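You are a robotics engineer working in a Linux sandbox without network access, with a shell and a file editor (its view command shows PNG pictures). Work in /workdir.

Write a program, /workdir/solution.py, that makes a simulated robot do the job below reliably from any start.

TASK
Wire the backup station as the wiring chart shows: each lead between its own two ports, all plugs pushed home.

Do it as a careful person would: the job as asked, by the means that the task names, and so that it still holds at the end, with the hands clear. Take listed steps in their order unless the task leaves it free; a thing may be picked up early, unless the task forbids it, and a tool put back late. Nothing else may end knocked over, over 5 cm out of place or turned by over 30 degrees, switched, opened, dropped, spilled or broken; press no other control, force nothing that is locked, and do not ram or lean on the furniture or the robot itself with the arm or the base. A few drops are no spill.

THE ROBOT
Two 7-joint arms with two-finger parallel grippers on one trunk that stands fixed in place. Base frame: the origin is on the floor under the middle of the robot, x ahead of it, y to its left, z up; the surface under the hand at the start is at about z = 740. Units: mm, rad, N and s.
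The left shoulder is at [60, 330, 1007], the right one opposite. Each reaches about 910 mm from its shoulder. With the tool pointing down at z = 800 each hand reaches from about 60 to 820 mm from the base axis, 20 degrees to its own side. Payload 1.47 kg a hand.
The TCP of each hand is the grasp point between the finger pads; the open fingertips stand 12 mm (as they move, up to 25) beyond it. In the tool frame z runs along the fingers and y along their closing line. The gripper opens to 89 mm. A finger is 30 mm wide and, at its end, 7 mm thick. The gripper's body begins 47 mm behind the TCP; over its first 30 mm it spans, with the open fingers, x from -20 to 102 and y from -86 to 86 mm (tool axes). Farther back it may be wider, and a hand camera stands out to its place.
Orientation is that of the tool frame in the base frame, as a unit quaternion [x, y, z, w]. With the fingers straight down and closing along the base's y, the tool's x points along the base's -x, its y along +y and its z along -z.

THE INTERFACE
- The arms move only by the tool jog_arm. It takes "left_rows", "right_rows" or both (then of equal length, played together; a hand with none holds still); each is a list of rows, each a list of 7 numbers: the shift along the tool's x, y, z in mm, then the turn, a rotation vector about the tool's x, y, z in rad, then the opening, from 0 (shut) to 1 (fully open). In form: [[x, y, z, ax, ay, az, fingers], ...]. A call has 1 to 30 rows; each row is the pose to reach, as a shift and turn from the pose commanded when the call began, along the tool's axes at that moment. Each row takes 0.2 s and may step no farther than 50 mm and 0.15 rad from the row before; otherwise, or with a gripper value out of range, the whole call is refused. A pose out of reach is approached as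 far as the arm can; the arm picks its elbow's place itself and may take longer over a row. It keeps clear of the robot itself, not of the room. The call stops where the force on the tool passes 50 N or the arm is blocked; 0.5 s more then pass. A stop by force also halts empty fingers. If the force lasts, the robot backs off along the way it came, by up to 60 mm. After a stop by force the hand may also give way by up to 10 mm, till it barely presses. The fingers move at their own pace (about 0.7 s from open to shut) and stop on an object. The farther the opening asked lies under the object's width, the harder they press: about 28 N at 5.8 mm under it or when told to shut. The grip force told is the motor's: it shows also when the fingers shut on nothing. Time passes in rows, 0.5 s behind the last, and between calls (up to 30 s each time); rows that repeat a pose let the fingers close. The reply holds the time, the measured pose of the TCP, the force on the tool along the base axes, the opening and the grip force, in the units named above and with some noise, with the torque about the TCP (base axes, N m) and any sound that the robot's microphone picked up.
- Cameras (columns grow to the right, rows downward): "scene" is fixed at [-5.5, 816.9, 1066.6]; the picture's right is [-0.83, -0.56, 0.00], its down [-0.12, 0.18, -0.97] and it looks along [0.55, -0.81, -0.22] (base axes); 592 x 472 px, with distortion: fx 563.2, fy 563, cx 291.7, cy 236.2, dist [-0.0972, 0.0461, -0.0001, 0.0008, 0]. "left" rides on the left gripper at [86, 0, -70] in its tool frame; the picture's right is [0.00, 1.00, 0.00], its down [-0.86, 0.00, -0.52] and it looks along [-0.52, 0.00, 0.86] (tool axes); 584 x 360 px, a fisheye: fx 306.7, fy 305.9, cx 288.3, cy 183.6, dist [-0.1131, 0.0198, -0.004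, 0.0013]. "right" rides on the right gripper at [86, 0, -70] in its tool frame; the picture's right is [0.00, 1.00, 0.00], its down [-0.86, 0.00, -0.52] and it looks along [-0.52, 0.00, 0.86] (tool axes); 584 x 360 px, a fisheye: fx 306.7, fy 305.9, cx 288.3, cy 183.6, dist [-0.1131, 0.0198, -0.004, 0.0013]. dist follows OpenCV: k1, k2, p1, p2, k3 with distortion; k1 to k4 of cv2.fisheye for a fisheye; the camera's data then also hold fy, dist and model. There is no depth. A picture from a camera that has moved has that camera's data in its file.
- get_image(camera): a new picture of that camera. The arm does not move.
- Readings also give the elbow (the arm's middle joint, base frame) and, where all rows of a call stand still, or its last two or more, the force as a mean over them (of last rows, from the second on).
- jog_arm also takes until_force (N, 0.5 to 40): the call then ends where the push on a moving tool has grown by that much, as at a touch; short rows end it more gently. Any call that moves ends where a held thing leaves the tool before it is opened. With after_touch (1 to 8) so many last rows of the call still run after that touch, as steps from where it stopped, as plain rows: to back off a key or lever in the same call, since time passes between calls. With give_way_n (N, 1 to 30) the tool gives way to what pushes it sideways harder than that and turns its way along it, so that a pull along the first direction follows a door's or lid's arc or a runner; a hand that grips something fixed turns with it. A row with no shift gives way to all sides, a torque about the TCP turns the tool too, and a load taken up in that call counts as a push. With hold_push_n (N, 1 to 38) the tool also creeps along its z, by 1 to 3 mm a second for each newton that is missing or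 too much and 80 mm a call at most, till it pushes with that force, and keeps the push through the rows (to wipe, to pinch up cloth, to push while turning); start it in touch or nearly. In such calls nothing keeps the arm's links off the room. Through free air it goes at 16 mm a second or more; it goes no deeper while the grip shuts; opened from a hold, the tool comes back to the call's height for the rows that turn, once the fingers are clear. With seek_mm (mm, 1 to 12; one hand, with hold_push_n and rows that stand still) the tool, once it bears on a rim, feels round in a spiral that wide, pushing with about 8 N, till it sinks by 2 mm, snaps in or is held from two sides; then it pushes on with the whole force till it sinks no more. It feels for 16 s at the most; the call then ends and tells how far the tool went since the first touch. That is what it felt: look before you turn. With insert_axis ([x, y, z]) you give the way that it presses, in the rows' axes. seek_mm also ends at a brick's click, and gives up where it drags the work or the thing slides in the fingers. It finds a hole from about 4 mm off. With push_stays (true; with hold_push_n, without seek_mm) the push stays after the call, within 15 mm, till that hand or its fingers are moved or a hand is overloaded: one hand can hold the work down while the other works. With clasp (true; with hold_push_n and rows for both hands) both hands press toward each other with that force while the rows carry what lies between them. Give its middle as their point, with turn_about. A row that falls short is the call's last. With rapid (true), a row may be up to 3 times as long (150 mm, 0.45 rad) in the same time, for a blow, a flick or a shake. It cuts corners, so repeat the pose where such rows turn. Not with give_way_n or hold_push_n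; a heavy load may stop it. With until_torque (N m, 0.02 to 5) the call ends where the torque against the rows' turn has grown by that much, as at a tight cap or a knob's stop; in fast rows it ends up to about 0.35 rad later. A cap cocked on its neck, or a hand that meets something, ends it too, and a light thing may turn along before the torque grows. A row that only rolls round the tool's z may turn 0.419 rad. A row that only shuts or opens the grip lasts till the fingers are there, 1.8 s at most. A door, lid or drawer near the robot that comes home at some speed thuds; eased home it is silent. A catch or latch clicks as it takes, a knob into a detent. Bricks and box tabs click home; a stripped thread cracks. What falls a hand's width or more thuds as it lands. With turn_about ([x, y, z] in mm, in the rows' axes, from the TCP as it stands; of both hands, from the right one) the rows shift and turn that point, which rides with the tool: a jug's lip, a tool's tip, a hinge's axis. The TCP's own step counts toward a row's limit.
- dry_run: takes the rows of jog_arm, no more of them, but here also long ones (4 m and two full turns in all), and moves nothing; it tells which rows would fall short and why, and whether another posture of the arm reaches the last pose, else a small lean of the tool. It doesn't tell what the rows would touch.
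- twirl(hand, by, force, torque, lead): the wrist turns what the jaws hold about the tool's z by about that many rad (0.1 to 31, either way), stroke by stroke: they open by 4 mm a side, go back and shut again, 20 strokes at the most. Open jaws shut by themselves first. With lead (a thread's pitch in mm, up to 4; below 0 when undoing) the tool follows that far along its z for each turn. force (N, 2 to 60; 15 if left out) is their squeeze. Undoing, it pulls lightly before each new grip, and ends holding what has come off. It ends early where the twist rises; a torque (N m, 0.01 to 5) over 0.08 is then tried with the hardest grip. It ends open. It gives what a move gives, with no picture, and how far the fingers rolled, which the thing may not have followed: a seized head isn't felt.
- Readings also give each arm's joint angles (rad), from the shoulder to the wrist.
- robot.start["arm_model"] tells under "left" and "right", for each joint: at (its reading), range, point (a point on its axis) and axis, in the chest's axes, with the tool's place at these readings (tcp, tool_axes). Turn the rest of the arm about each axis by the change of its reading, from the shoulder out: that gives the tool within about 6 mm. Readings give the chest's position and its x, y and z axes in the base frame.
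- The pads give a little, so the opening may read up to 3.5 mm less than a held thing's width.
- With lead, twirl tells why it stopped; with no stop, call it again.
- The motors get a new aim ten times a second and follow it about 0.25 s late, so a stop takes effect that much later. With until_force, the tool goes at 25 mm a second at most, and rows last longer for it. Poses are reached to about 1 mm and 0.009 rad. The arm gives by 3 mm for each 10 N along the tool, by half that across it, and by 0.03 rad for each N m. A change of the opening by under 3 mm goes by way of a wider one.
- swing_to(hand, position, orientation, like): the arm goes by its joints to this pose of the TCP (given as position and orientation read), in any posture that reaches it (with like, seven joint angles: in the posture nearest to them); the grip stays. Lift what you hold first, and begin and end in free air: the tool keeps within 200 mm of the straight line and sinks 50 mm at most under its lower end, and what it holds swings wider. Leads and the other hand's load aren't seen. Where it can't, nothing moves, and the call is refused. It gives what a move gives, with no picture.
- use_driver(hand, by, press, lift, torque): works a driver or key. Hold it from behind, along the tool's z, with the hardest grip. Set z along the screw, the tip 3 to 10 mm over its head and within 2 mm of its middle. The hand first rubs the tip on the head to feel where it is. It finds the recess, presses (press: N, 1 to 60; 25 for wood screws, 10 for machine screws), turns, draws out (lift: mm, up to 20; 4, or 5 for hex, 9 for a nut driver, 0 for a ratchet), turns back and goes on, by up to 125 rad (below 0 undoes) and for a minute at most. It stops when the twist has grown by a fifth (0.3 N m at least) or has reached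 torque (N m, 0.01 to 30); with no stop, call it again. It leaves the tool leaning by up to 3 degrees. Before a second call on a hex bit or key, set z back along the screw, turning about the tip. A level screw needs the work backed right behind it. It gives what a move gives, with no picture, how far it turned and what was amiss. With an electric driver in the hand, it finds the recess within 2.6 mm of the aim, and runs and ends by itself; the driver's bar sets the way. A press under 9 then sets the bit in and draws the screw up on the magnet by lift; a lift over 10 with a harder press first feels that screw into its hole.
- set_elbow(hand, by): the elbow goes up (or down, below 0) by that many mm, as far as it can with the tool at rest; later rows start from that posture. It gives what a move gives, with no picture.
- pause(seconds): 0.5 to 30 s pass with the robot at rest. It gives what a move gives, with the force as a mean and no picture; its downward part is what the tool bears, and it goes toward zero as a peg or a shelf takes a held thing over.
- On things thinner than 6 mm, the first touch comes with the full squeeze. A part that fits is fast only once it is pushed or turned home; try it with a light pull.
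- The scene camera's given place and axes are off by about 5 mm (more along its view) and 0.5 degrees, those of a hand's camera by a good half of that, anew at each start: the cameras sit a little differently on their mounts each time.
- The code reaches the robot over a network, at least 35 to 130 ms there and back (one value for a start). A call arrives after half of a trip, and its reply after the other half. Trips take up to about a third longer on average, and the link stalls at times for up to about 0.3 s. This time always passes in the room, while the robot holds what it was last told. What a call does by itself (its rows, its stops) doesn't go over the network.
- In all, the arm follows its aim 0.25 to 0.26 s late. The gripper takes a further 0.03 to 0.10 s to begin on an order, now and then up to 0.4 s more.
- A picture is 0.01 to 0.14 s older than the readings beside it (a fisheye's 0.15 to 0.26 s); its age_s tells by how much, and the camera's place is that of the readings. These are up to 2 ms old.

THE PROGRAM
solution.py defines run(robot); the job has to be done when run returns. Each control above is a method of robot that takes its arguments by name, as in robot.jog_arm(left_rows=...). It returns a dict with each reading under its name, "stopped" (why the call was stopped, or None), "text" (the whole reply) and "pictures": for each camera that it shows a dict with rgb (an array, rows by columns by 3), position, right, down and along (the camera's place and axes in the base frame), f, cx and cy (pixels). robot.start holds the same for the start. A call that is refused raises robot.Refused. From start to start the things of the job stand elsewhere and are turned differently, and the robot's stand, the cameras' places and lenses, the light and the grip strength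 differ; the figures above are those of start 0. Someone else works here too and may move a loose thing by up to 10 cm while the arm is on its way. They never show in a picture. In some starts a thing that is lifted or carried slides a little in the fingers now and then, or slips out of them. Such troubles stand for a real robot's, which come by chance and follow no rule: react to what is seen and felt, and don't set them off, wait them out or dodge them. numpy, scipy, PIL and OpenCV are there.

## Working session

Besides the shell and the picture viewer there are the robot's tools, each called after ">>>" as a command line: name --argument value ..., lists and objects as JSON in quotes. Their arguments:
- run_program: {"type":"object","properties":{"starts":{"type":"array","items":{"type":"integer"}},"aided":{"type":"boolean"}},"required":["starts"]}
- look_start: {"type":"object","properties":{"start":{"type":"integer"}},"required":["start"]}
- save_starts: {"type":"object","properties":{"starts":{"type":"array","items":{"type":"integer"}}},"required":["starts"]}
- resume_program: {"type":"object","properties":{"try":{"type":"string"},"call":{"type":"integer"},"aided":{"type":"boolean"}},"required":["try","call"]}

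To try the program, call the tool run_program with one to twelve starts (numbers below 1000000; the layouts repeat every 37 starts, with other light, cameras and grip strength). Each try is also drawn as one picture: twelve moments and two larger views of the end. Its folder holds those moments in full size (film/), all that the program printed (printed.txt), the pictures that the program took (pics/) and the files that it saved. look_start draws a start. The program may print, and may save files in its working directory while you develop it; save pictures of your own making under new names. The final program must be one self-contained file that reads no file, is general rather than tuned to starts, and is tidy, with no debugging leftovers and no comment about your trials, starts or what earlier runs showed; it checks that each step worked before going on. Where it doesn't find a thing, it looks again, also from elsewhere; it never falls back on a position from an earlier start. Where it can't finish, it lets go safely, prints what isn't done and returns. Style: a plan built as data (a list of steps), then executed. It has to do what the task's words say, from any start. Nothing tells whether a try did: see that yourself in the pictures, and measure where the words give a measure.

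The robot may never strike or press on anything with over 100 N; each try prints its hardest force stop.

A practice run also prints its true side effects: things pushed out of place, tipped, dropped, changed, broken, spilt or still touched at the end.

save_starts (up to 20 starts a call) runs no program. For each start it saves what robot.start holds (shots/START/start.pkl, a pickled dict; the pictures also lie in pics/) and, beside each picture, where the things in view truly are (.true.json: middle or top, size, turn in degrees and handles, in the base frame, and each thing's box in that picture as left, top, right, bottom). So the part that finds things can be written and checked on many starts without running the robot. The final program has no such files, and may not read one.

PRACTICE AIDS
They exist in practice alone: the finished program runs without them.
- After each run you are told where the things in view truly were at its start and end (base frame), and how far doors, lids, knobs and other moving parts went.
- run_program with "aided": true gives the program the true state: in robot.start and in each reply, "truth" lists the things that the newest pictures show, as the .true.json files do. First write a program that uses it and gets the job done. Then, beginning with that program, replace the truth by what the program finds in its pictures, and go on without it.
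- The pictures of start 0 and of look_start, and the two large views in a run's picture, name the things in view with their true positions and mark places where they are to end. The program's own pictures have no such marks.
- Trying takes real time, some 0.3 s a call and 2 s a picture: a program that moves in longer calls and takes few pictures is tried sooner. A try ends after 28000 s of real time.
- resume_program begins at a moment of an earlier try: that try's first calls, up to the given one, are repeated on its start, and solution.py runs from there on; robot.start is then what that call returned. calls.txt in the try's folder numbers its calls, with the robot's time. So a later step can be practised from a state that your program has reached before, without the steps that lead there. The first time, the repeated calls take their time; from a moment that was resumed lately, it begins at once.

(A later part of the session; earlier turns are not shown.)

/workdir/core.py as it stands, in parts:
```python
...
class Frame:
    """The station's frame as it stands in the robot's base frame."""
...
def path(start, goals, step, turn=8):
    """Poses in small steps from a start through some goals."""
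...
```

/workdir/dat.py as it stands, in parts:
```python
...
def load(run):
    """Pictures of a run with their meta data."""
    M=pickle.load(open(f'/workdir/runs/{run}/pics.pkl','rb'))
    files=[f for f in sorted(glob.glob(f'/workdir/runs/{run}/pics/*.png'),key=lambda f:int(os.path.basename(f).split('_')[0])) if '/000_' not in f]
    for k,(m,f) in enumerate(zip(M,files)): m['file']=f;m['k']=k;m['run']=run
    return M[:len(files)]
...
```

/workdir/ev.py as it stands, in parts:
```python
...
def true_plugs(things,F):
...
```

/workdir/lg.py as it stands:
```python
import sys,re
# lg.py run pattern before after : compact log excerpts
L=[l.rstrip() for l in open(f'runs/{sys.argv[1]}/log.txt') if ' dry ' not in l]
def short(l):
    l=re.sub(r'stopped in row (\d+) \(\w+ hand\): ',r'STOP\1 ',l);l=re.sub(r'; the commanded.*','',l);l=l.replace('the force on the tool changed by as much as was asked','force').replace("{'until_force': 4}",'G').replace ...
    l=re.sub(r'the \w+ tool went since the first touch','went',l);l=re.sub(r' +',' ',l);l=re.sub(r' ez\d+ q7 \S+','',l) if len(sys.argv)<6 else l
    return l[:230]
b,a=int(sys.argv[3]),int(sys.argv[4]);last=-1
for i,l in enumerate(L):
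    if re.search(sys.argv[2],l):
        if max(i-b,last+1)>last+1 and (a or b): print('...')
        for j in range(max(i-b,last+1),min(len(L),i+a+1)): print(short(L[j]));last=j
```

View /workdir/v/a.png

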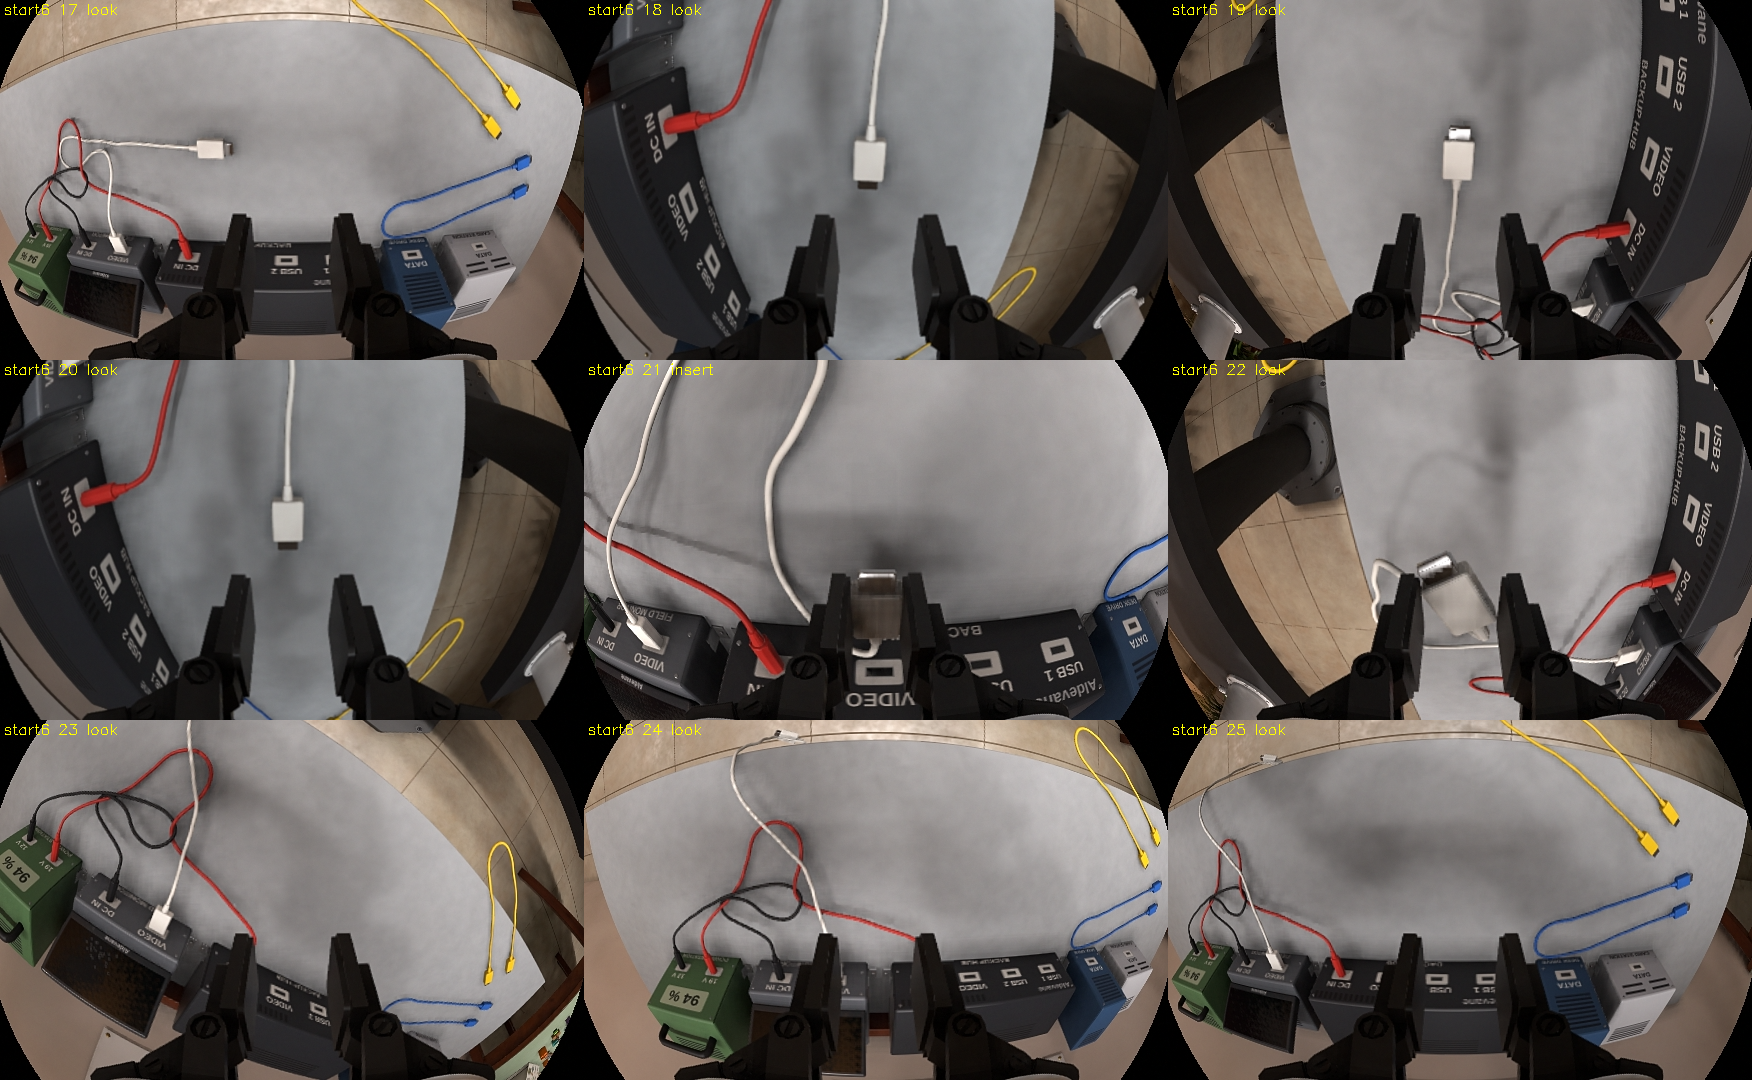

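```bash
cd /workdir && python lg.py 015_start7 'held thing left the tool;' 22 75 | grep -v "choose_grip\|^look_closely\|^search\|^connect\|^recover" | cut -c1-190 | head -110
```

```text
...
 -> search red@[-129. -168.]/100/s0.72
 #73 t148.7 r [ -25.3 -208.8 135.7]y-360p7r-1 F[-0. 0. 0.] w21.9
 #74 t152.1 r [-127.5 -174.6 135.5]y-260p-0r0 F[0. 0. 0.] w21.9
 #75 t152.8 r [-127. -175. 124.8]y-260p-0r0 F[-1. 1. 0.] w21.9
 #76 PIC 8 ['look', 'look_closely']
 -> look_closely (view,red@[-126. -169.]/100/s0.78)
grasp red@[-126. -169.]/100/s0.78 Grip(right [-124.7 -176.3 27.4]y-260p8r0 turn0 home=[ -22.5 -314. 57.4]y-360p8r0 o22) 0
 #78 t161.6 r [-124.1 -175.2 95.1]y-260p8r-0 F[-0. -1. 0.] w21.9
 #79 t162.6 r [-124.2 -175.4 44.3]y-260p8r-0 F[-1. -1. 1.] w21.9
 #80 t164.9 r [-124.4 -176.3 27.8]y-260p7r0 F[ 1. -0. 0.] w21.9 G
 #81 t166.1 r [-124.5 -176.3 28.2]y-260p7r0 F[-0. 0. 1.] w12.1
 -> grasp True
insert power station 19 V Grip(right [-124.7 -176.3 27.4]y-260p8r0 turn0 home=[ -22.5 -314. 57.4]y-360p8r0 o22) 0
 #82 t167.4 r [-125.7 -176.4 79.7]y-260p8r0 F[ 0. -1. -1.] w12.1
 #83 t168.2 r [-126.3 -176.3 94.6]y-260p7r-0 F[0. 1. 0.] w12.1
 #84 t171.6 r [ -65.2 -313.4 96.3]y-359p7r-0 F[-0. -0. -0.] w0.1 STOP13 the held thing left the tool
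 !! insert the right hand fell short: STOP13 the held thing left the tool
 !! connect the right hand fell short: STOP13 the held thing left the tool
 #85 t172.6 r [ -65.3 -313.2 96.3]y-359p7r-0 F[0. 1. 0.] w0.1
 #86 t173.8 r [ -65.3 -313.2 96.2]y-359p7r-0 F[ 0. -0. 0.] w22.0
 #87 t174.7 r [ -69.4 -313.2 135.2]y-359p7r-0 F[-0. 1. 1.] w22.0
 #89 t176.0 r [-163.2 -313.2 222.8]y-360p0r-0 F[ 0. 0. -1.] w22.0
 #90 PIC 9 ['look', 'look_over']
 -> search red@[ -81. -226.]/32/s0.60
 #92 t183.7 r [ -87.5 -228.2 122.9]y-328p-0r-0 F[-0. -1. -0.] w22.0
 #93 PIC 10 ['look', 'look_closely']
 -> look_closely (view,red@[ -79. -225.]/34/s0.59)
grasp red@[ -79. -225.]/34/s0.59 Grip(right [ -85.2 -229.2 27.4]y-326p8r0 turn0 home=[ -22.5 -314. 57.4]y-360p8r0 o22) 0
 #95 t191.9 r [ -84.1 -227.7 93.7]y-326p8r-0 F[ 0. -1. 0.] w22.0
 #96 t192.9 r [ -85.3 -227.5 43.8]y-326p8r-0 F[-1. 1. 0.] w22.0
 #97 t193.6 r [ -84.8 -229. 43.9]y-326p8r-0 F[-0. -0. -1.] w22.0
 #98 t196.0 r [ -84.9 -230. 27. ]y-326p8r-0 F[ 0. -0. -1.] w22.0 G
 #99 t197.1 r [ -85. -230. 27.1]y-326p8r-0 F[-0. 0. -0.] w12.4
 -> grasp True
insert power station 19 V Grip(right [ -85.2 -229.2 27.4]y-326p8r0 turn0 home=[ -22.5 -314. 57.4]y-360p8r0 o22) 0
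 #100 t198.5 r [ -85.2 -229.3 79.3]y-326p8r-0 F[ 1. 1. -3.] w12.4
 #101 t199.3 r [ -85.4 -229. 94.1]y-326p8r-0 F[ 1. 1. -4.] w12.4
 #102 t200.9 r [ -65.6 -316.5 95.9]y-360p8r-0 F[ 1. -0. 1.] w12.4 heard: pop
 #103 t201.9 r [ -65.1 -314.6 57.8]y-360p8r-0 F[-1. 0. -0.] w12.4
 #104 PIC 11 ['insert', 'connect']
 #105 t203.1 r [ -42.4 -314.5 57.7]y-360p8r-0 F[-0. 0. 0.] w12.4
 #106 t220.8 r [ -24.2 -312.9 60.7]y-360p2r-4 F[ -4. -3. -10.] w12.3 {seek5} went: [4.8, 1.7, 2.9]
 #107 t222.2 r [ -35. -308.9 70.1]y-359p3r-3 F[-0. -1. -0.] w12.3
 #108 t223.3 r [ -40.7 -313.6 59.5]y-360p2r-4 F[ 1. 1. -0.] w12.3
 #109 t224.3 r [ -41.2 -313.2 56.5]y-360p8r-0 F[-0. 0. -0.] w12.3
 #110 t230.2 r [ -25.3 -313.9 59.9]y-360p4r-1 F[-1. 1. 0.] w12.3 {seek9} went: [5.4, 0.3, 4.6] STOP5 sank
 #111 t231.6 r [ -42.2 -313.9 59.9]y-360p4r-1 F[-0. -0. -1.] w12.3
 #112 t232.3 r [ -67.7 -312.1 59.4]y-360p4r-1 F[-0. 0. 0.] w12.3
 !! insert the red plug did not go into power station 19 V
 !! connect the red plug did not go into power station 19 V
 #113 t233.3 r [ -67.7 -312.5 59. ]y-360p4r-1 F[-1. 0. -0.] w12.3
put_down
 #115 t234.7 r [ -67.1 -313.4 79.8]y-360p4r-1 F[-1. 0. -1.] w12.3
 #116 t235.4 r [ -66.1 -312.8 95.9]y-360p4r-1 F[ 0. 0. -1.] w12.3
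 #117 t237.3 r [-115.4 -184.5 95.8]y-326p8r0 F[ 1. -1. -0.] w12.3
 #118 t238.5 r [-114.4 -184.4 38.5]y-326p8r0 F[-0. -0. -0.] w12.3
 #119 t240.9 r [-115. -184.6 26.8]y-326p8r0 F[ 0. 0. -0.] w12.3 G STOP7 force
 #120 t241.6 r [-115.7 -183.8 26.7]y-326p8r0 F[-0. 0. 1.] w12.3
 #121 t242.8 r [-115.8 -183.8 26.6]y-326p8r0 F[-0. 0. -1.] w23.1
 #122 t243.7 r [-119.2 -186.8 64.8]y-326p8r-0 F[0. 0. 1.] w23.1
 #123 t244.5 r [-119.2 -187.7 94.1]y-326p8r0 F[ 0. 0. -0.] w23.1
 #125 t246.3 r [-149.4 -379. 227.2]y-360p0r0 F[-1. 1. -0.] w23.1
 #126 PIC 12 ['look', 'look_over']
 -> search red@[-110. -182.]/32/s0.69
 #128 t257.2 r [-136.5 -299.9 184.8]y-203p-0r0 F[-0. 0. 0.] w21.6
 #129 t261.8 r [-123.5 -223.7 143.5]y-46p0r-0 F[ 1. -0. 0.] w21.6
 #130 t265.1 r [-117.2 -184.8 124.5]y32p-0r-0 F[0. 0. 1.] w21.6
 #131 PIC 13 ['look', 'look_closely']
 -> look_closely (view,red@[-109. -180.]/36/s0.73)
grasp red@[-109. -180.]/36/s0.73 Grip(right [-115. -184.4 27.4]y36p8r0 turn0 home=[ -22.5 -314. 57.4]y0p8r0 o28) 0
 #133 t274.7 r [-114.8 -184.3 94.6]y36p8r0 F[ 0. -0. -0.] w27.3
 #134 t276.4 r [-115.3 -184.6 44.3]y36p8r0 F[1. 0. 0.] w27.3
 #135 t278.7 r [-115.9 -185.2 28.1]y36p8r0 F[ 0. -0. 0.] w27.3 G
 #136 t280.3 r [-115.8 -185.2 28. ]y36p8r0 F[ 0. 1. -1.] w12.4
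 -> grasp True
insert power station 19 V Grip(right [-115. -184.4 27.4]y36p8r0 turn0 home=[ -22.5 -314. 57.4]y0p8r0 o28) 0
 #137 t281.6 r [-115.5 -185.7 81. ]y36p8r0 F[-1. 0. -0.] w12.4
```

```bash
cd /workdir && python dat.py 015_start7:8,9,10,11,12,13,14,15,16; python lg.py 015_start7 'seek_mm|PIC|^insert|^grasp|!!' 0 0 | sed -n 12,75p | cut -c1-170
```

```text
insert monitor DC IN Grip(right [-226.1 -116.8 28.5]y-282p14r0 turn0 home=[ -25. -210. 58.5]y-360p14r0 o22) 0
 #67 PIC 7 ['insert', 'connect']
 #69 t144.8 r [ -20.7 -210.2 58. ]y-360p7r-0 F[ 1. -0. -2.] w11.9 {seek5} went: [13.2, -2.5, -0.3] heard: snap STOP5 sank
 #76 PIC 8 ['look', 'look_closely']
grasp red@[-126. -169.]/100/s0.78 Grip(right [-124.7 -176.3 27.4]y-260p8r0 turn0 home=[ -22.5 -314. 57.4]y-360p8r0 o22) 0
insert power station 19 V Grip(right [-124.7 -176.3 27.4]y-260p8r0 turn0 home=[ -22.5 -314. 57.4]y-360p8r0 o22) 0
 !! insert the right hand fell short: STOP13 the held thing left the tool
 !! connect the right hand fell short: STOP13 the held thing left the tool
 #90 PIC 9 ['look', 'look_over']
 #93 PIC 10 ['look', 'look_closely']
grasp red@[ -79. -225.]/34/s0.59 Grip(right [ -85.2 -229.2 27.4]y-326p8r0 turn0 home=[ -22.5 -314. 57.4]y-360p8r0 o22) 0
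insert power station 19 V Grip(right [ -85.2 -229.2 27.4]y-326p8r0 turn0 home=[ -22.5 -314. 57.4]y-360p8r0 o22) 0
 #104 PIC 11 ['insert', 'connect']
 #106 t220.8 r [ -24.2 -312.9 60.7]y-360p2r-4 F[ -4. -3. -10.] w12.3 {seek5} went: [4.8, 1.7, 2.9]
 #110 t230.2 r [ -25.3 -313.9 59.9]y-360p4r-1 F[-1. 1. 0.] w12.3 {seek9} went: [5.4, 0.3, 4.6] STOP5 sank
 !! insert the red plug did not go into power station 19 V
 !! connect the red plug did not go into power station 19 V
 #126 PIC 12 ['look', 'look_over']
 #131 PIC 13 ['look', 'look_closely']
grasp red@[-109. -180.]/36/s0.73 Grip(right [-115. -184.4 27.4]y36p8r0 turn0 home=[ -22.5 -314. 57.4]y0p8r0 o28) 0
insert power station 19 V Grip(right [-115. -184.4 27.4]y36p8r0 turn0 home=[ -22.5 -314. 57.4]y0p8r0 o28) 0
 #141 PIC 14 ['insert', 'connect']
 #143 t304.8 r [ -25.4 -312.8 59.9]y0p3r-4 F[-8. -1. -0.] w11.8 {seek5} went: [4.4, 2.4, 0.7]
 #147 t319.9 r [ -23.4 -314.2 60. ]y-1p2r-0 F[ 0. -0. -2.] w11.8 {seek9} went: [6.2, 0.3, 2.9] STOP5 sank
 !! insert the red plug did not go into power station 19 V
 !! connect the red plug did not go into power station 19 V
 #164 PIC 15 ['look', 'look_closely']
grasp red@[ -90. -252.]/0/s0.75 Grip(right [ -97.5 -252. 27.4]y0p8r0 turn0 home=[ -22.5 -314. 57.4]y0p8r0 o22) 40
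insert power station 19 V Grip(right [ -97.5 -252. 27.4]y0p8r0 turn0 home=[ -22.5 -314. 57.4]y0p8r0 o22) 40
 #178 PIC 16 ['insert', 'connect']
 #180 t378.6 r [ -15. -302.6 53.7]y-0p7r4 F[-6. -3. -3.] w12.0 {seek5} went: [0.1, 10.4, -2.3]
 #184 t397.0 r [ -15.1 -329.4 55.8]y0p8r-4 F[-7. 0. 5.] w12.0 {seek9} went: [0.0, -14.9, -0.4]
 !! insert the red plug did not go into power station 19 V
 !! connect the red plug did not go into power station 19 V
 #200 PIC 17 ['look', 'look_closely']
grasp red@[-128. -300.]/0/s0.76 Grip(right [-135.5 -300. 27.4]y0p8r0 turn0 home=[-22.5 -33. 57.4]y0p8r0 o19) 0
insert hub DC IN Grip(right [-135.5 -300. 27.4]y0p8r0 turn0 home=[-22.5 -33. 57.4]y0p8r0 o19) 0
 #210 PIC 18 ['insert', 'connect']
 #212 t450.3 r [-26.3 -33.6 60.5]y0p7r-1 F[-8. 4. -3.] w12.1 {seek5} went: [2.9, -0.1, 1.5]
 #216 t458.1 r [-25. -33.5 61.4]y0p5r-0 F[-3. 1. 0.] w12.1 {seek9} went: [5.6, 0.6, 4.3] STOP5 sank
 !! insert the red plug did not go into hub DC IN
 !! connect the red plug did not go into hub DC IN
 #232 PIC 19 ['look', 'look_closely']
grasp red@[-112. -339.]/-22/s0.75 Grip(right [-118.9 -336.2 27.4]y-22p8r0 turn0 home=[-22.5 -33. 57.4]y0p8r0 o22) 0
insert hub DC IN Grip(right [-118.9 -336.2 27.4]y-22p8r0 turn0 home=[-22.5 -33. 57.4]y0p8r0 o22) 0
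 #243 PIC 20 ['insert', 'connect']
 #245 t502.1 r [-22.5 -33. 60.4]y-0p2r-1 F[-1. 0. 1.] w11.8 {seek5} went: [8.5, 0.6, 4.4] STOP5 sank
 #248 t508.4 r [-22.1 -32.1 59.7]y-0p2r-3 F[-0. 1. 0.] w11.8 {seek9} went: [8.6, 0.1, 3.5] heard: snap STOP5 sank
 #255 PIC 21 ['look', 'look_closely']
grasp white@[-42. 118.]/68/s0.52 Grip(right [-55. 123.2 29.2]y-22p20r0 turn-90 home=None o37) 0
 !! grasp the grip on the white plug reads 0.0 mm
 !! connect the grip on the white plug reads 0.0 mm
 #266 PIC 22 ['look', 'look_over']
 #269 PIC 23 ['look', 'look_closely']
grasp white@[-37. 123.]/62/s0.45 Grip(right [-49.3 129.6 29.2]y-28p20r0 turn-90 home=None o54) 0
 #293 PIC 24 ['look', 'look_closely']
grasp white@[-92. 144.]/80/s0.63 Grip(right [-94. 132.7 28.5]y-280p14r0 turn0 home=[ -26.5 -140. 59. ]y-360p14r0 o28) -40
insert monitor VIDEO Grip(right [-94. 132.7 28.5]y-280p14r0 turn0 home=[ -26.5 -140. 59. ]y-360p14r0 o28) -40
 #307 PIC 25 ['insert', 'connect']
 #309 t622.6 r [ -29.3 -140. 60.4]y-360p9r-1 F[ 0. 0. -0.] w20.8 {seek5} went: [10.8, 1.0, 1.6] heard: snap STOP5 sank
 #317 PIC 26 ['look', 'look_over']
 #321 PIC 27 ['look', 'look_closely']
grasp white@[-142. 153.]/80/s0.63 Grip(left [-143.6 144.2 27.4]y80p8r0 turn0 home=[-24. 29. 57.9]y0p8r0 o45) -60
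insert hub VIDEO Grip(left [-143.6 144.2 27.4]y80p8r0 turn0 home=[-24. 29. 57.9]y0p8r0 o45) -60
```

View /workdir/v/a.png

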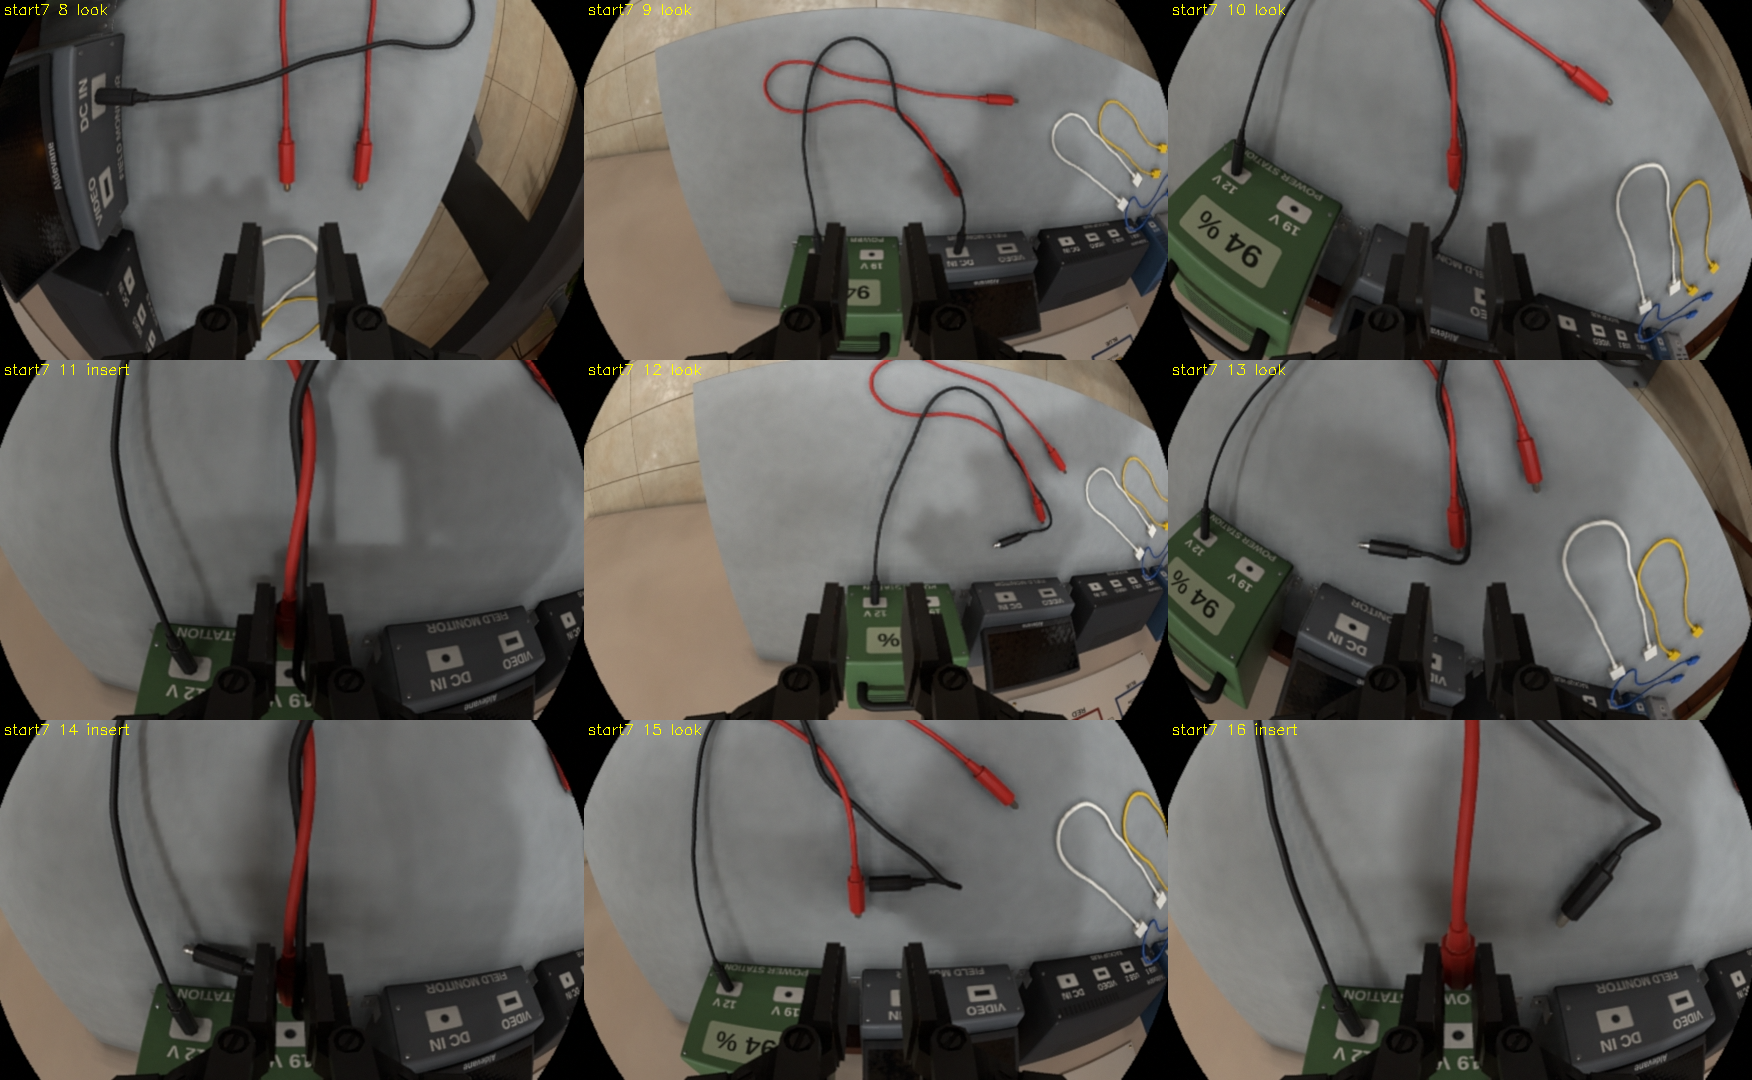

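```bash
cd /workdir && for r in 8 2 26; do echo == $r; python lg.py 015_start$r 'seek_mm|PIC|^insert|^grasp|!! (grasp|insert|choose|look)|^put_down|^draw_out|^tug|pop' 0 0 | sed 's/ Grip(/ (/; s/\[.look., //; s/STOP5 sank//' | awk '/white/{f=1} f' | cut -c1-150 | head -$([ $r = 2 ] && echo 75 || echo 28); done
```

```text
== 8
grasp white@[-43. 236.]/92/s0.49 (left [-57. 235.5 29.2]y2p20r0 turn-90 home=None o46) 0
draw_out monitor VIDEO
 #134 PIC 14 'look_closely']
grasp white@[-109. 233.]/92/s0.61 (left [-108.6 221.5 28.5]y92p14r0 turn0 home=[ -26.5 -140. 59. ]y0p14r0 o31) -30
insert monitor VIDEO (left [-108.6 221.5 28.5]y92p14r0 turn0 home=[ -26.5 -140. 59. ]y0p14r0 o31) -30
 #150 PIC 15 ['insert', 'connect']
 #153 t292.6 l [ -29. -138.2 60.8]y-0p10r1 F[-1. 1. -0.] w21.2 {seek5} went: [9.8, 1.9, 2.4] heard: snap 
 #159 PIC 16 'look_over']
 #162 PIC 17 'look_closely']
grasp white@[-162. 206.]/86/s0.70 (left [-162.6 197.1 27.4]y86p8r0 turn0 home=[-24. 29. 57.9]y0p8r0 o28) -40
 !! grasp the grip on the white plug reads 6.8 mm
 #174 PIC 18 'look_over']
 #177 PIC 19 'look_closely']
grasp white@[-167. 231.]/84/s0.67 (left [-167.9 222.1 27.4]y84p8r0 turn0 home=[-24. 29. 57.9]y0p8r0 o45) -60
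 !! grasp the grip on the white plug reads 6.0 mm
 #189 PIC 20 'look_over']
 #192 PIC 21 'look_over']
 #195 PIC 22 'look_closely']
grasp white@[-163. 259.]/92/s0.38 (left [-162.7 250.1 27.4]y92p8r0 turn0 home=[-24. 29. 57.9]y0p8r0 o28) 70
 !! grasp the grip on the white plug reads 0.0 mm
 #207 PIC 23 'look_over']
 #210 PIC 24 'look_over']
 #213 PIC 25 'look_closely']
grasp white@[-134. 209.]/86/s0.74 (left [-134.8 197.5 28.5]y86p14r0 turn0 home=[-26.5 29. 59. ]y0p14r0 o37) -50
insert hub VIDEO (left [-134.8 197.5 28.5]y86p14r0 turn0 home=[-26.5 29. 59. ]y0p14r0 o37) -50
 #225 PIC 26 ['insert', 'connect']
 #229 t445.6 l [-38.5 29.3 57.3]y2p20r2 F[-1. -0. 1.] w21.3 {seek5} went: [7.2, 3.5, -2.8] heard: snap 
 #235 PIC 27 'look_closely']
== 2
grasp white@[-64. 41.]/110/s0.77 (left [-77.1 36.2 29.2]y20p20r0 turn-90 home=None o37) 0
draw_out None
 #81 PIC 7 'look_over']
 #84 PIC 8 'look_closely']
grasp red@[-152. -193.]/104/s0.80 (left [-150.2 -200.2 27.4]y104p8r0 turn0 home=[-22.5 -33. 57.4]y0p8r0 o19) -20
insert hub DC IN (left [-150.2 -200.2 27.4]y104p8r0 turn0 home=[-22.5 -33. 57.4]y0p8r0 o19) -20
 #96 PIC 9 ['insert', 'connect']
 #98 t186.6 l [-21.2 -32.8 58.9]y0p5r1 F[-0. -0. 1.] w11.8 {seek5} went: [7.7, -0.4, 1.6] heard: snap 
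 #106 PIC 10 'look_closely']
grasp black@[-169. -57.]/90/s0.57 (right [-169. -64.5 27.4]y-270p8r0 turn0 home=[ -22.5 -376. 57.4]y-360p8r0 o36) 0
insert power station 12 V (right [-169. -64.5 27.4]y-270p8r0 turn0 home=[ -22.5 -376. 57.4]y-360p8r0 o36) 0
 #116 PIC 11 ['insert', 'connect']
 #119 t234.6 r [ -22.5 -373.7 58.5]y-361p5r-2 F[-1. 0. -0.] w12.0 {seek5} went: [7.5, 1.2, 1.7] heard: snap 
 #127 PIC 12 'look_over']
 #135 PIC 13 'look_closely']
grasp black@[-224. -58.]/82/s0.80 (left [-225.4 -67.9 28.5]y82p14r0 turn0 home=[ -25. -210. 58.5]y0p14r0 o19) 0
insert monitor DC IN (left [-225.4 -67.9 28.5]y82p14r0 turn0 home=[ -25. -210. 58.5]y0p14r0 o19) 0
 #146 PIC 14 ['insert', 'connect']
 #148 t293.7 l [ -24.1 -210.4 59.5]y0p10r2 F[ 1. -1. -1.] w12.0 {seek5} went: [7.6, -0.6, 1.3] heard: snap 
 #155 PIC 15 'look_closely']
grasp white@[-94. -28.]/94/s0.60 (left [-93.2 -39.5 28.5]y94p14r0 turn0 home=[ -26.5 -140. 59. ]y0p14r0 o31) -30
insert monitor VIDEO (left [-93.2 -39.5 28.5]y94p14r0 turn0 home=[ -26.5 -140. 59. ]y0p14r0 o31) -30
 #168 PIC 16 ['insert', 'connect']
 #171 t345.0 l [ -42.6 -139.4 63.6]y-0p13r-0 F[-9. 2. -1.] w21.5 {seek5} went: [1.3, 0.1, 6.2]
 #175 t365.5 l [ -41.1 -138.2 62.5]y0p13r0 F[-8. 2. -1.] w21.5 {seek9} went: [1.6, 1.4, 6.0]
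 !! insert the white plug did not go into monitor VIDEO
put_down
 #192 PIC 17 'look_closely']
grasp white@[-140. -47.]/90/s0.68 (left [-140. -58.5 28.5]y90p14r0 turn0 home=[ -26.5 -140. 59. ]y0p14r0 o31) 0
insert monitor VIDEO (left [-140. -58.5 28.5]y90p14r0 turn0 home=[ -26.5 -140. 59. ]y0p14r0 o31) 0
 #203 PIC 18 ['insert', 'connect']
 #206 t416.3 l [ -27.8 -139.1 60.5]y-0p11r0 F[-0. 0. 0.] w20.6 {seek5} went: [7.5, 1.1, 2.1] heard: snap 
 #213 PIC 19 'look_over']
 #216 PIC 20 'look_over']
 #219 PIC 21 'look_over']
 #222 PIC 22 'look_over']
 #225 PIC 23 'look_over']
 #229 PIC 24 'look_over']
tug white@[ -3. -313.]/78/s0.33
 #232 PIC 25 'look_over']
grasp white@[-104.2 -289.7]/-74/s0.98 (left [-106.3 -282.6 27.4]y-74p8r0 turn0 home=None o19) 0
 !! grasp the grip on the white plug reads 0.1 mm
 #250 PIC 26 'look_over']
 #253 PIC 27 'look_over']
 #256 PIC 28 'look_over']
 #260 PIC 29 'look_over']
 #263 PIC 30 'look_over']
tug white@[ -4. -312.]/76/s0.37
 #266 PIC 31 'look_over']
grasp white@[-115.4 -299.8]/-78/s0.97 (right [-116.9 -292.5 27.4]y-78p8r0 turn0 home=None o16) 0
 #280 PIC 32 'look_over']
 #283 PIC 33 'look_over']
 #286 PIC 34 'look_over']
tug white@[ -34. -321.]/-6/s0.60
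 #289 PIC 35 'look_over']
grasp white@[-109.3 -360.5]/-12/s0.98 (right [-116.6 -359. 27.4]y-12p8r0 turn0 home=None o19) 0
 #303 PIC 36 'look_over']
 #306 PIC 37 'look_over']
 #309 PIC 38 'look_over']
 #312 PIC 39 'look_closely']
grasp white@[ -42. -316.]/0/s0.42 (right [ -60.6 -329.1 29.7]y35p27r0 turn35 home=None o41) 0
 !! grasp the grip on the white plug reads 3.3 mm
 #325 PIC 40 'look_over']
 #328 PIC 41 'look_over']
 #331 PIC 42 'look_over']
 #334 PIC 43 'look_over']
 #337 PIC 44 'look_over']
tug white@[ -32. -332.]/-8/s0.67
 #340 PIC 45 'look_over']
grasp white@[-121.4 -359.4]/-23/s0.96 (right [-125.9 -357.5 26.1]y-23p2r0 turn0 home=None o16) 0
 #352 PIC 46 'look_over']
tug white@[ -39. -329.]/-6/s0.51
 #357 PIC 47 'look_over']
grasp white@[-100.2 -369.5]/-11/s0.95 (right [-105. -368.6 26.1]y-371p2r0 turn0 home=None o19) 0
 #371 PIC 48 'look_over']
== 26
grasp white@[-13. 35.]/96/s0.56 (left [-32.9 32.9 29.2]y6p20r0 turn-90 home=None o40) 0
 !! grasp the grip on the white plug reads 0.0 mm
 #75 PIC 7 'look_over']
 #78 PIC 8 'look_closely']
grasp red@[-148. -176.]/92/s0.76 (left [-147.7 -183.4 27.4]y92p8r0 turn0 home=[-22.5 -33. 57.4]y0p8r0 o36) -20
put_down hub DC IN
 #104 PIC 9 'look_closely']
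grasp red@[-205. -60.]/92/s0.79 (left [-204.7 -67.4 27.4]y92p8r0 turn0 home=[-22.5 -33. 57.4]y0p8r0 o22) 0
insert hub DC IN (left [-204.7 -67.4 27.4]y92p8r0 turn0 home=[-22.5 -33. 57.4]y0p8r0 o22) 0
 #116 PIC 10 ['insert', 'connect']
 #118 t212.5 l [-17.3 -32.9 58.5]y0p5r3 F[-1. -0. -1.] w12.0 {seek5} went: [7.1, -1.0, 1.1] heard: snap 
 #125 PIC 11 'look_closely']
grasp black@[-107. -11.]/68/s0.76 (right [-109.8 -17.9 27.4]y-292p8r0 turn0 home=[ -22.5 -376. 57.4]y-360p8r0 o36) 70
 !! grasp a finger came down on something beside the black plug
 #134 PIC 12 'look_closely']
grasp black@[-107. -11.]/68/s0.75 (right [-109.8 -17.9 27.4]y-292p8r0 turn0 home=[ -22.5 -376. 57.4]y-360p8r0 o19) -70
insert power station 12 V (right [-109.8 -17.9 27.4]y-292p8r0 turn0 home=[ -22.5 -376. 57.4]y-360p8r0 o19) -70
 #145 t267.6 r [ -65.6 -376.1 94.9]y-360p8r0 F[-1. 0. 1.] w12.0 heard: pop
 #147 PIC 13 ['insert', 'connect']
 #150 t274.4 r [ -19.8 -374.7 59. ]y-360p5r1 F[-1. 0. -1.] w12.0 {seek5} went: [8.1, -0.2, 1.2] heard: snap 
 #156 PIC 14 'look_over']
 #159 PIC 15 'look_closely']
grasp black@[-159. -19.]/86/s0.77 (right [-159.7 -29. 28.5]y-274p14r0 turn0 home=[ -25. -210. 58.5]y-360p14r0 o22) 40
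insert monitor DC IN (right [-159.7 -29. 28.5]y-274p14r0 turn0 home=[ -25. -210. 58.5]y-360p14r0 o22) 40
 #171 PIC 16 ['insert', 'connect']
 #173 t321.0 r [ -23. -208.9 58.5]y-360p9r1 F[-0. 0. -0.] w12.2 {seek5} went: [9.0, 0.1, -0.1] heard: snap 
 #182 PIC 17 'look_closely']
grasp white@[-12. 35.]/86/s0.32 (right [-31.9 36.4 29.2]y-4p20r0 turn-90 home=None o40) 0
```

```bash
cd /workdir && python dat.py 015_start8:17,19,22 015_start2:15,16,17,25,39,47
```

```text
(no output)
```

View /workdir/v/a.png

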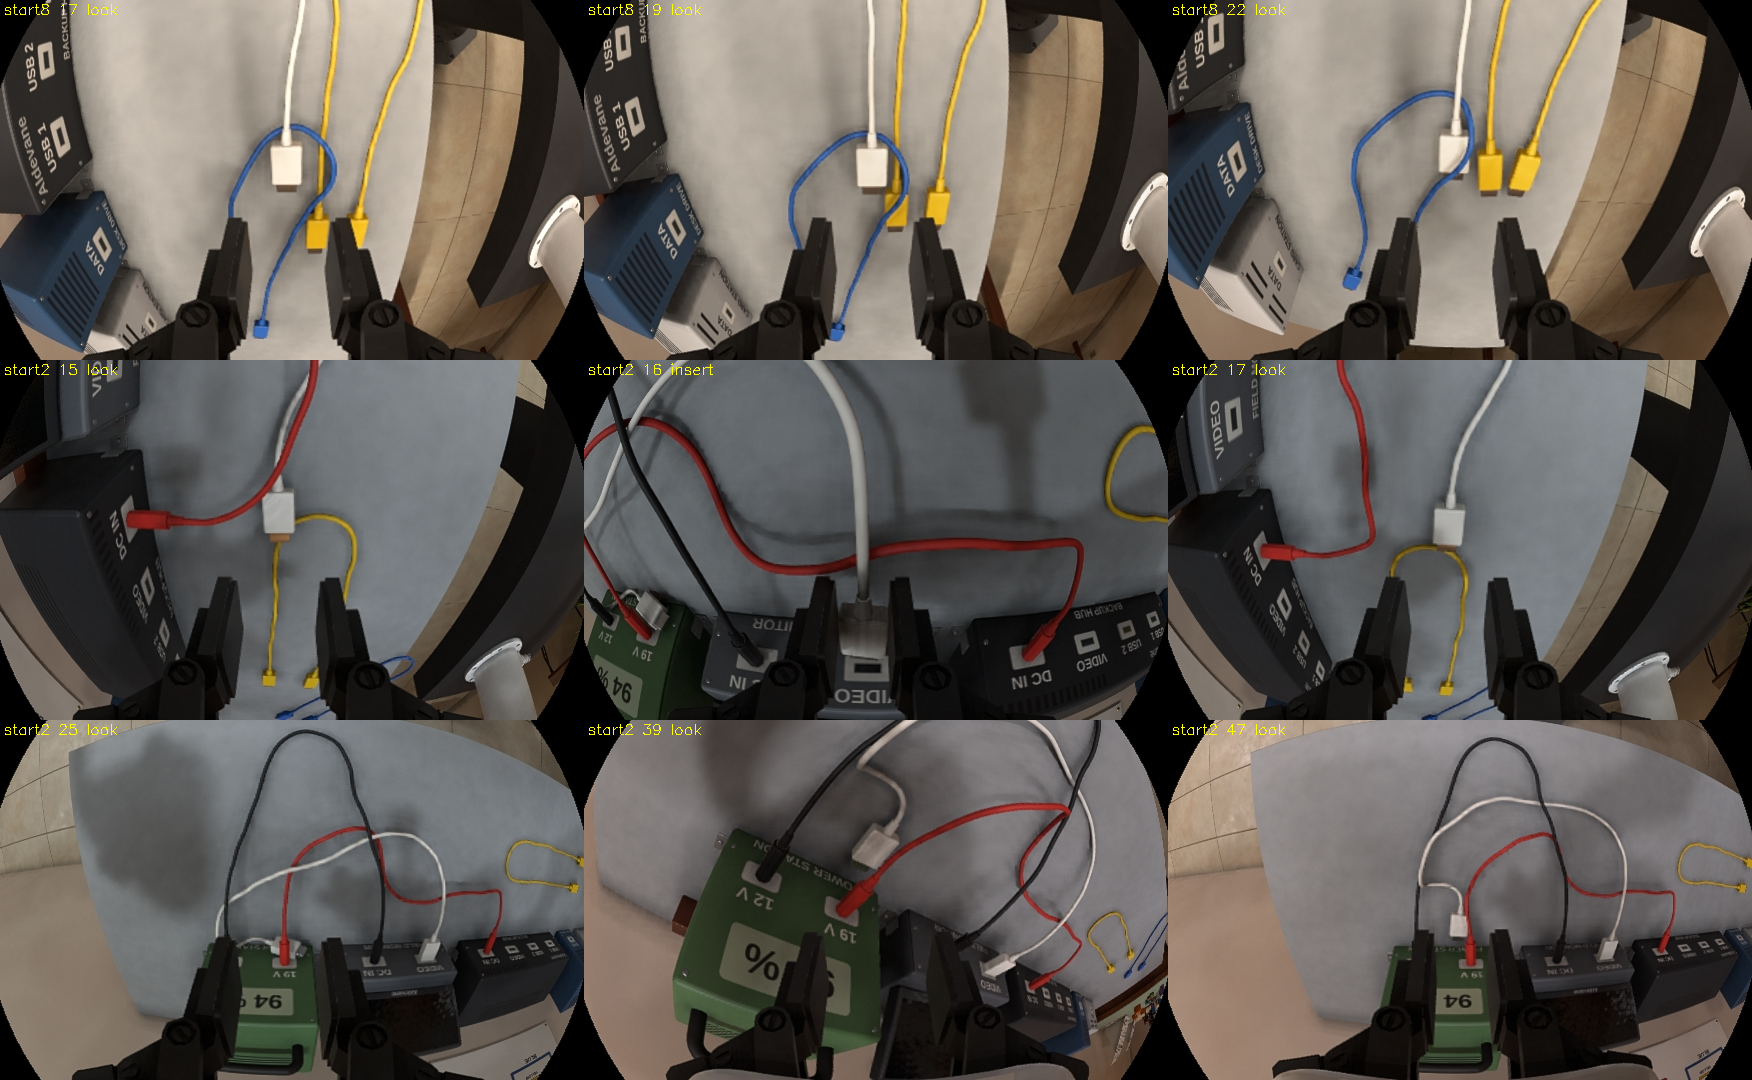

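```bash
cd /workdir && python lg.py 015_start18 '!! insert' 22 1 | cut -c1-190; python lg.py 015_start9 '!! connect' 6 3 x | cut -c1-190;  python lg.py 015_start13 '!! connect' 12 3 | cut -c1-190
```

```text
...
 #70 t136.2 r [-177.9 -60.5 46.7]y-280p8r0 F[ 1. 0. -0.] w21.6
 #71 t136.9 r [-174.8 -61.6 44. ]y-280p8r-0 F[ 0. 1. -0.] w21.6
 #72 t139.5 r [-174.7 -62.9 28.6]y-280p8r-0 F[0. 1. 2.] w21.6 G STOP9 force
 #73 t140.3 r [-174.8 -62.9 28.7]y-280p8r-0 F[-0. 0. 1.] w21.6
 #74 t142.0 r [-182.3 -91.3 28.7]y-280p8r-0 F[1. 2. 3.] w21.6 {'until_force': 12}
 #75 t143.2 r [-181.6 -92.5 28.6]y-280p8r-0 F[ 1. -2. 3.] w11.9
 #76 t144.6 r [-175.7 -62.8 31.8]y-280p8r-0 F[1. 0. 0.] w11.9
 -> grasp True
insert power station 12 V Grip(right [-181.3 -91.3 27.4]y-280p8r0 turn0 home=[ -22.5 -376. 57.4]y-360p8r0 o22) 30
 #77 t145.9 r [-176. -61.7 78.1]y-280p8r-0 F[1. 0. 0.] w11.9
 #78 t146.8 r [-176. -61.5 93.9]y-280p8r-0 F[ 1. 0. -0.] w11.9
 #79 t150.3 r [ -64.9 -375.6 92.7]y-360p8r0 F[-0. 0. -1.] w11.9
 #80 t151.2 r [ -65.7 -376.7 57. ]y-360p8r-0 F[-0. 0. 0.] w11.9
 #81 PIC 9 ['insert', 'connect']
 #82 t152.6 r [ -42.3 -377. 56.5]y-360p8r0 F[ 0. 0. -1.] w11.9
 #83 t153.4 r [ -43.1 -375.4 58.9]y-360p8r-0 F[0. 1. 0.] w11.9
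 #84 t157.7 r [ -17.6 -374.4 58.8]y-360p5r0 F[-2. 0. 2.] w11.9 {seek5} went: [5.1, 0.1, 1.0] stops so far: 1, the hardest at 50 N STOP5 the force on the tool passed its limit at 50 N (the re
 #85 t159.0 r [ -32.6 -374.8 58.2]y-360p5r0 F[ 0. -0. -1.] w11.9 stops so far: 1, the hardest at 50 N
 #86 t159.8 r [ -41.8 -375.6 58.9]y-360p8r0 F[-2. 0. 0.] w11.9 stops so far: 1, the hardest at 50 N
 #87 t168.7 r [ -17.6 -374.6 59.4]y-360p5r1 F[-1. -0. -0.] w11.9 {seek9} went: [4.9, 0.0, 1.6] stops so far: 1, the hardest at 50 N STOP5 sank
 #88 t170.1 r [ -33.7 -375. 59.4]y-360p5r1 F[0. 0. 0.] w11.9 stops so far: 1, the hardest at 50 N
 #89 t170.8 r [ -57.5 -375.1 59.3]y-360p5r1 F[-0. -0. 0.] w11.9 stops so far: 1, the hardest at 50 N
 !! insert the black plug did not go into power station 12 V
 !! connect the black plug did not go into power station 12 V
...
 #94 PIC 10 ['look', 'look_over']
 -> search red@[-148. -161.]/72/s0.72
choose_grip red@[-148. -161.]/72/s0.72 hub DC IN
 #95 t197.5 r [-236.3 -535.8 254.1]y-30p-0r-0 F[ 1. -1. 1.] w23.4 ez1261 q7 2.6,0.7,-3.1,2.6,0.1,1.3,-3.1 right hand out of reach, approached as far as the arm can: row 9 (row 9: joint 3, 7 
 #96 t198.3 r [-235.3 -544.8 254.8]y-31p-0r-1 F[-0. 0. 0.] w23.4 ez1266 q7 2.6,0.7,-3.1,2.6,0.0,1.3,-3.1 right hand out of reach, approached as far as the arm can: row 1 (row 1: joint 3, 7 a
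 !! choose_grip the right hand fell short: out of reach
 !! connect the right hand fell short: out of reach
recover
free_shoulder right
 #97 t199.1 r [-235.9 -544.1 259.8]y-31p-0r-1 F[-0. -1. 1.] w23.4 ez1264 q7 2.6,0.7,-3.1,2.5,0.0,1.3,-3.1
...
choose_grip blue@[-44. 332.]/100/s0.65 card station DATA view
 -> choose_grip Grip(left [-57.8 329.6 29.2]y10p20r0 turn-90 home=None o40) 0
grasp blue@[-44. 332.]/100/s0.65 Grip(left [-57.8 329.6 29.2]y10p20r0 turn-90 home=None o40) 0
 #261 t503.4 l [-57. 329.7 94.7]y10p20r-0 F[ 0. -1. 0.] w39.9
 #262 t504.6 l [-58. 329.7 45.2]y10p20r-0 F[-1. 1. 0.] w39.9
 #263 t507.3 l [-57. 329.4 30. ]y10p20r-0 F[-1. -1. 1.] w39.9 G STOP9 force
 #264 t508.1 l [-57.5 330.1 30.1]y10p20r-0 F[-0. -1. 0.] w39.9
 #265 t509.3 l [-57.3 329.8 31.4]y10p20r-0 F[-1. -1. 2.] w30.3
 -> grasp True
draw_out card station DATA
 #266 t510.7 l [-59. 331.2 30.7]y10p20r-0 F[0. 1. 0.] w0.0 STOP1 the held thing left the tool
 !! draw_out the left hand fell short: STOP1 the held thing left the tool
 !! connect the left hand fell short: STOP1 the held thing left the tool
recover
 #267 t511.7 l [-58.9 331.1 31.3]y10p20r-0 F[-1. 0. 0.] w0.0
 #268 t513.6 l [-59.5 330.7 31.5]y10p20r-0 F[-0. 1. 2.] w21.9
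```

```bash
cd /workdir && cat > t21.py <<'E'
# collects true loose plugs in 'look' pictures -> cases.pkl
import core as C, numpy as np, cv2, sys, glob, os, pickle
from dat import *
from ev import true_plugs
out=[]
for run in sorted(os.path.basename(r) for p in ('010','013','015') for r in glob.glob(f'runs/{p}_*')):
    for m in load(run):
        if m['stack'][0]!='look': continue
        F=C.Frame(*m['frame']);p=None
        T=[(c,at,y) for c,at,y,t in true_plugs(m['things'],F) if at[2]<12 and at[2]>0]
        if T: out.append((m,T))
pickle.dump(out,open('cases.pkl','wb'));print(len(out))
m=out[5][0];print([t for t in m['things'] if 'white' in t['name']])
E
python t21.py
```

```text
1082
[{'name': 'white lead', 'centre': [535.0, 344.0, 743.0], 'corners': [[562.0, 250.0, 742.0], [598.0, 271.0, 742.0], [500.0, 460.0, 747.0], [455.0, 432.0, 745.0]], 'top_z': 747.0}, {'name': 'white plug', 'centre': [443.0, 451.0, 745.0], 'size': [21.0, 11.0, 49.0], 'yaw': 32.0, 'tilt': 90, 'foot_top_z': [740.0, 751.0]}, {'name': 'white plug', 'centre': [489.0, 480.0, 746.0], 'size': [21.0, 11.0, 49.0], 'yaw': 30.0, 'tilt': 87, 'foot_top_z': [740.0, 753.0]}]
```

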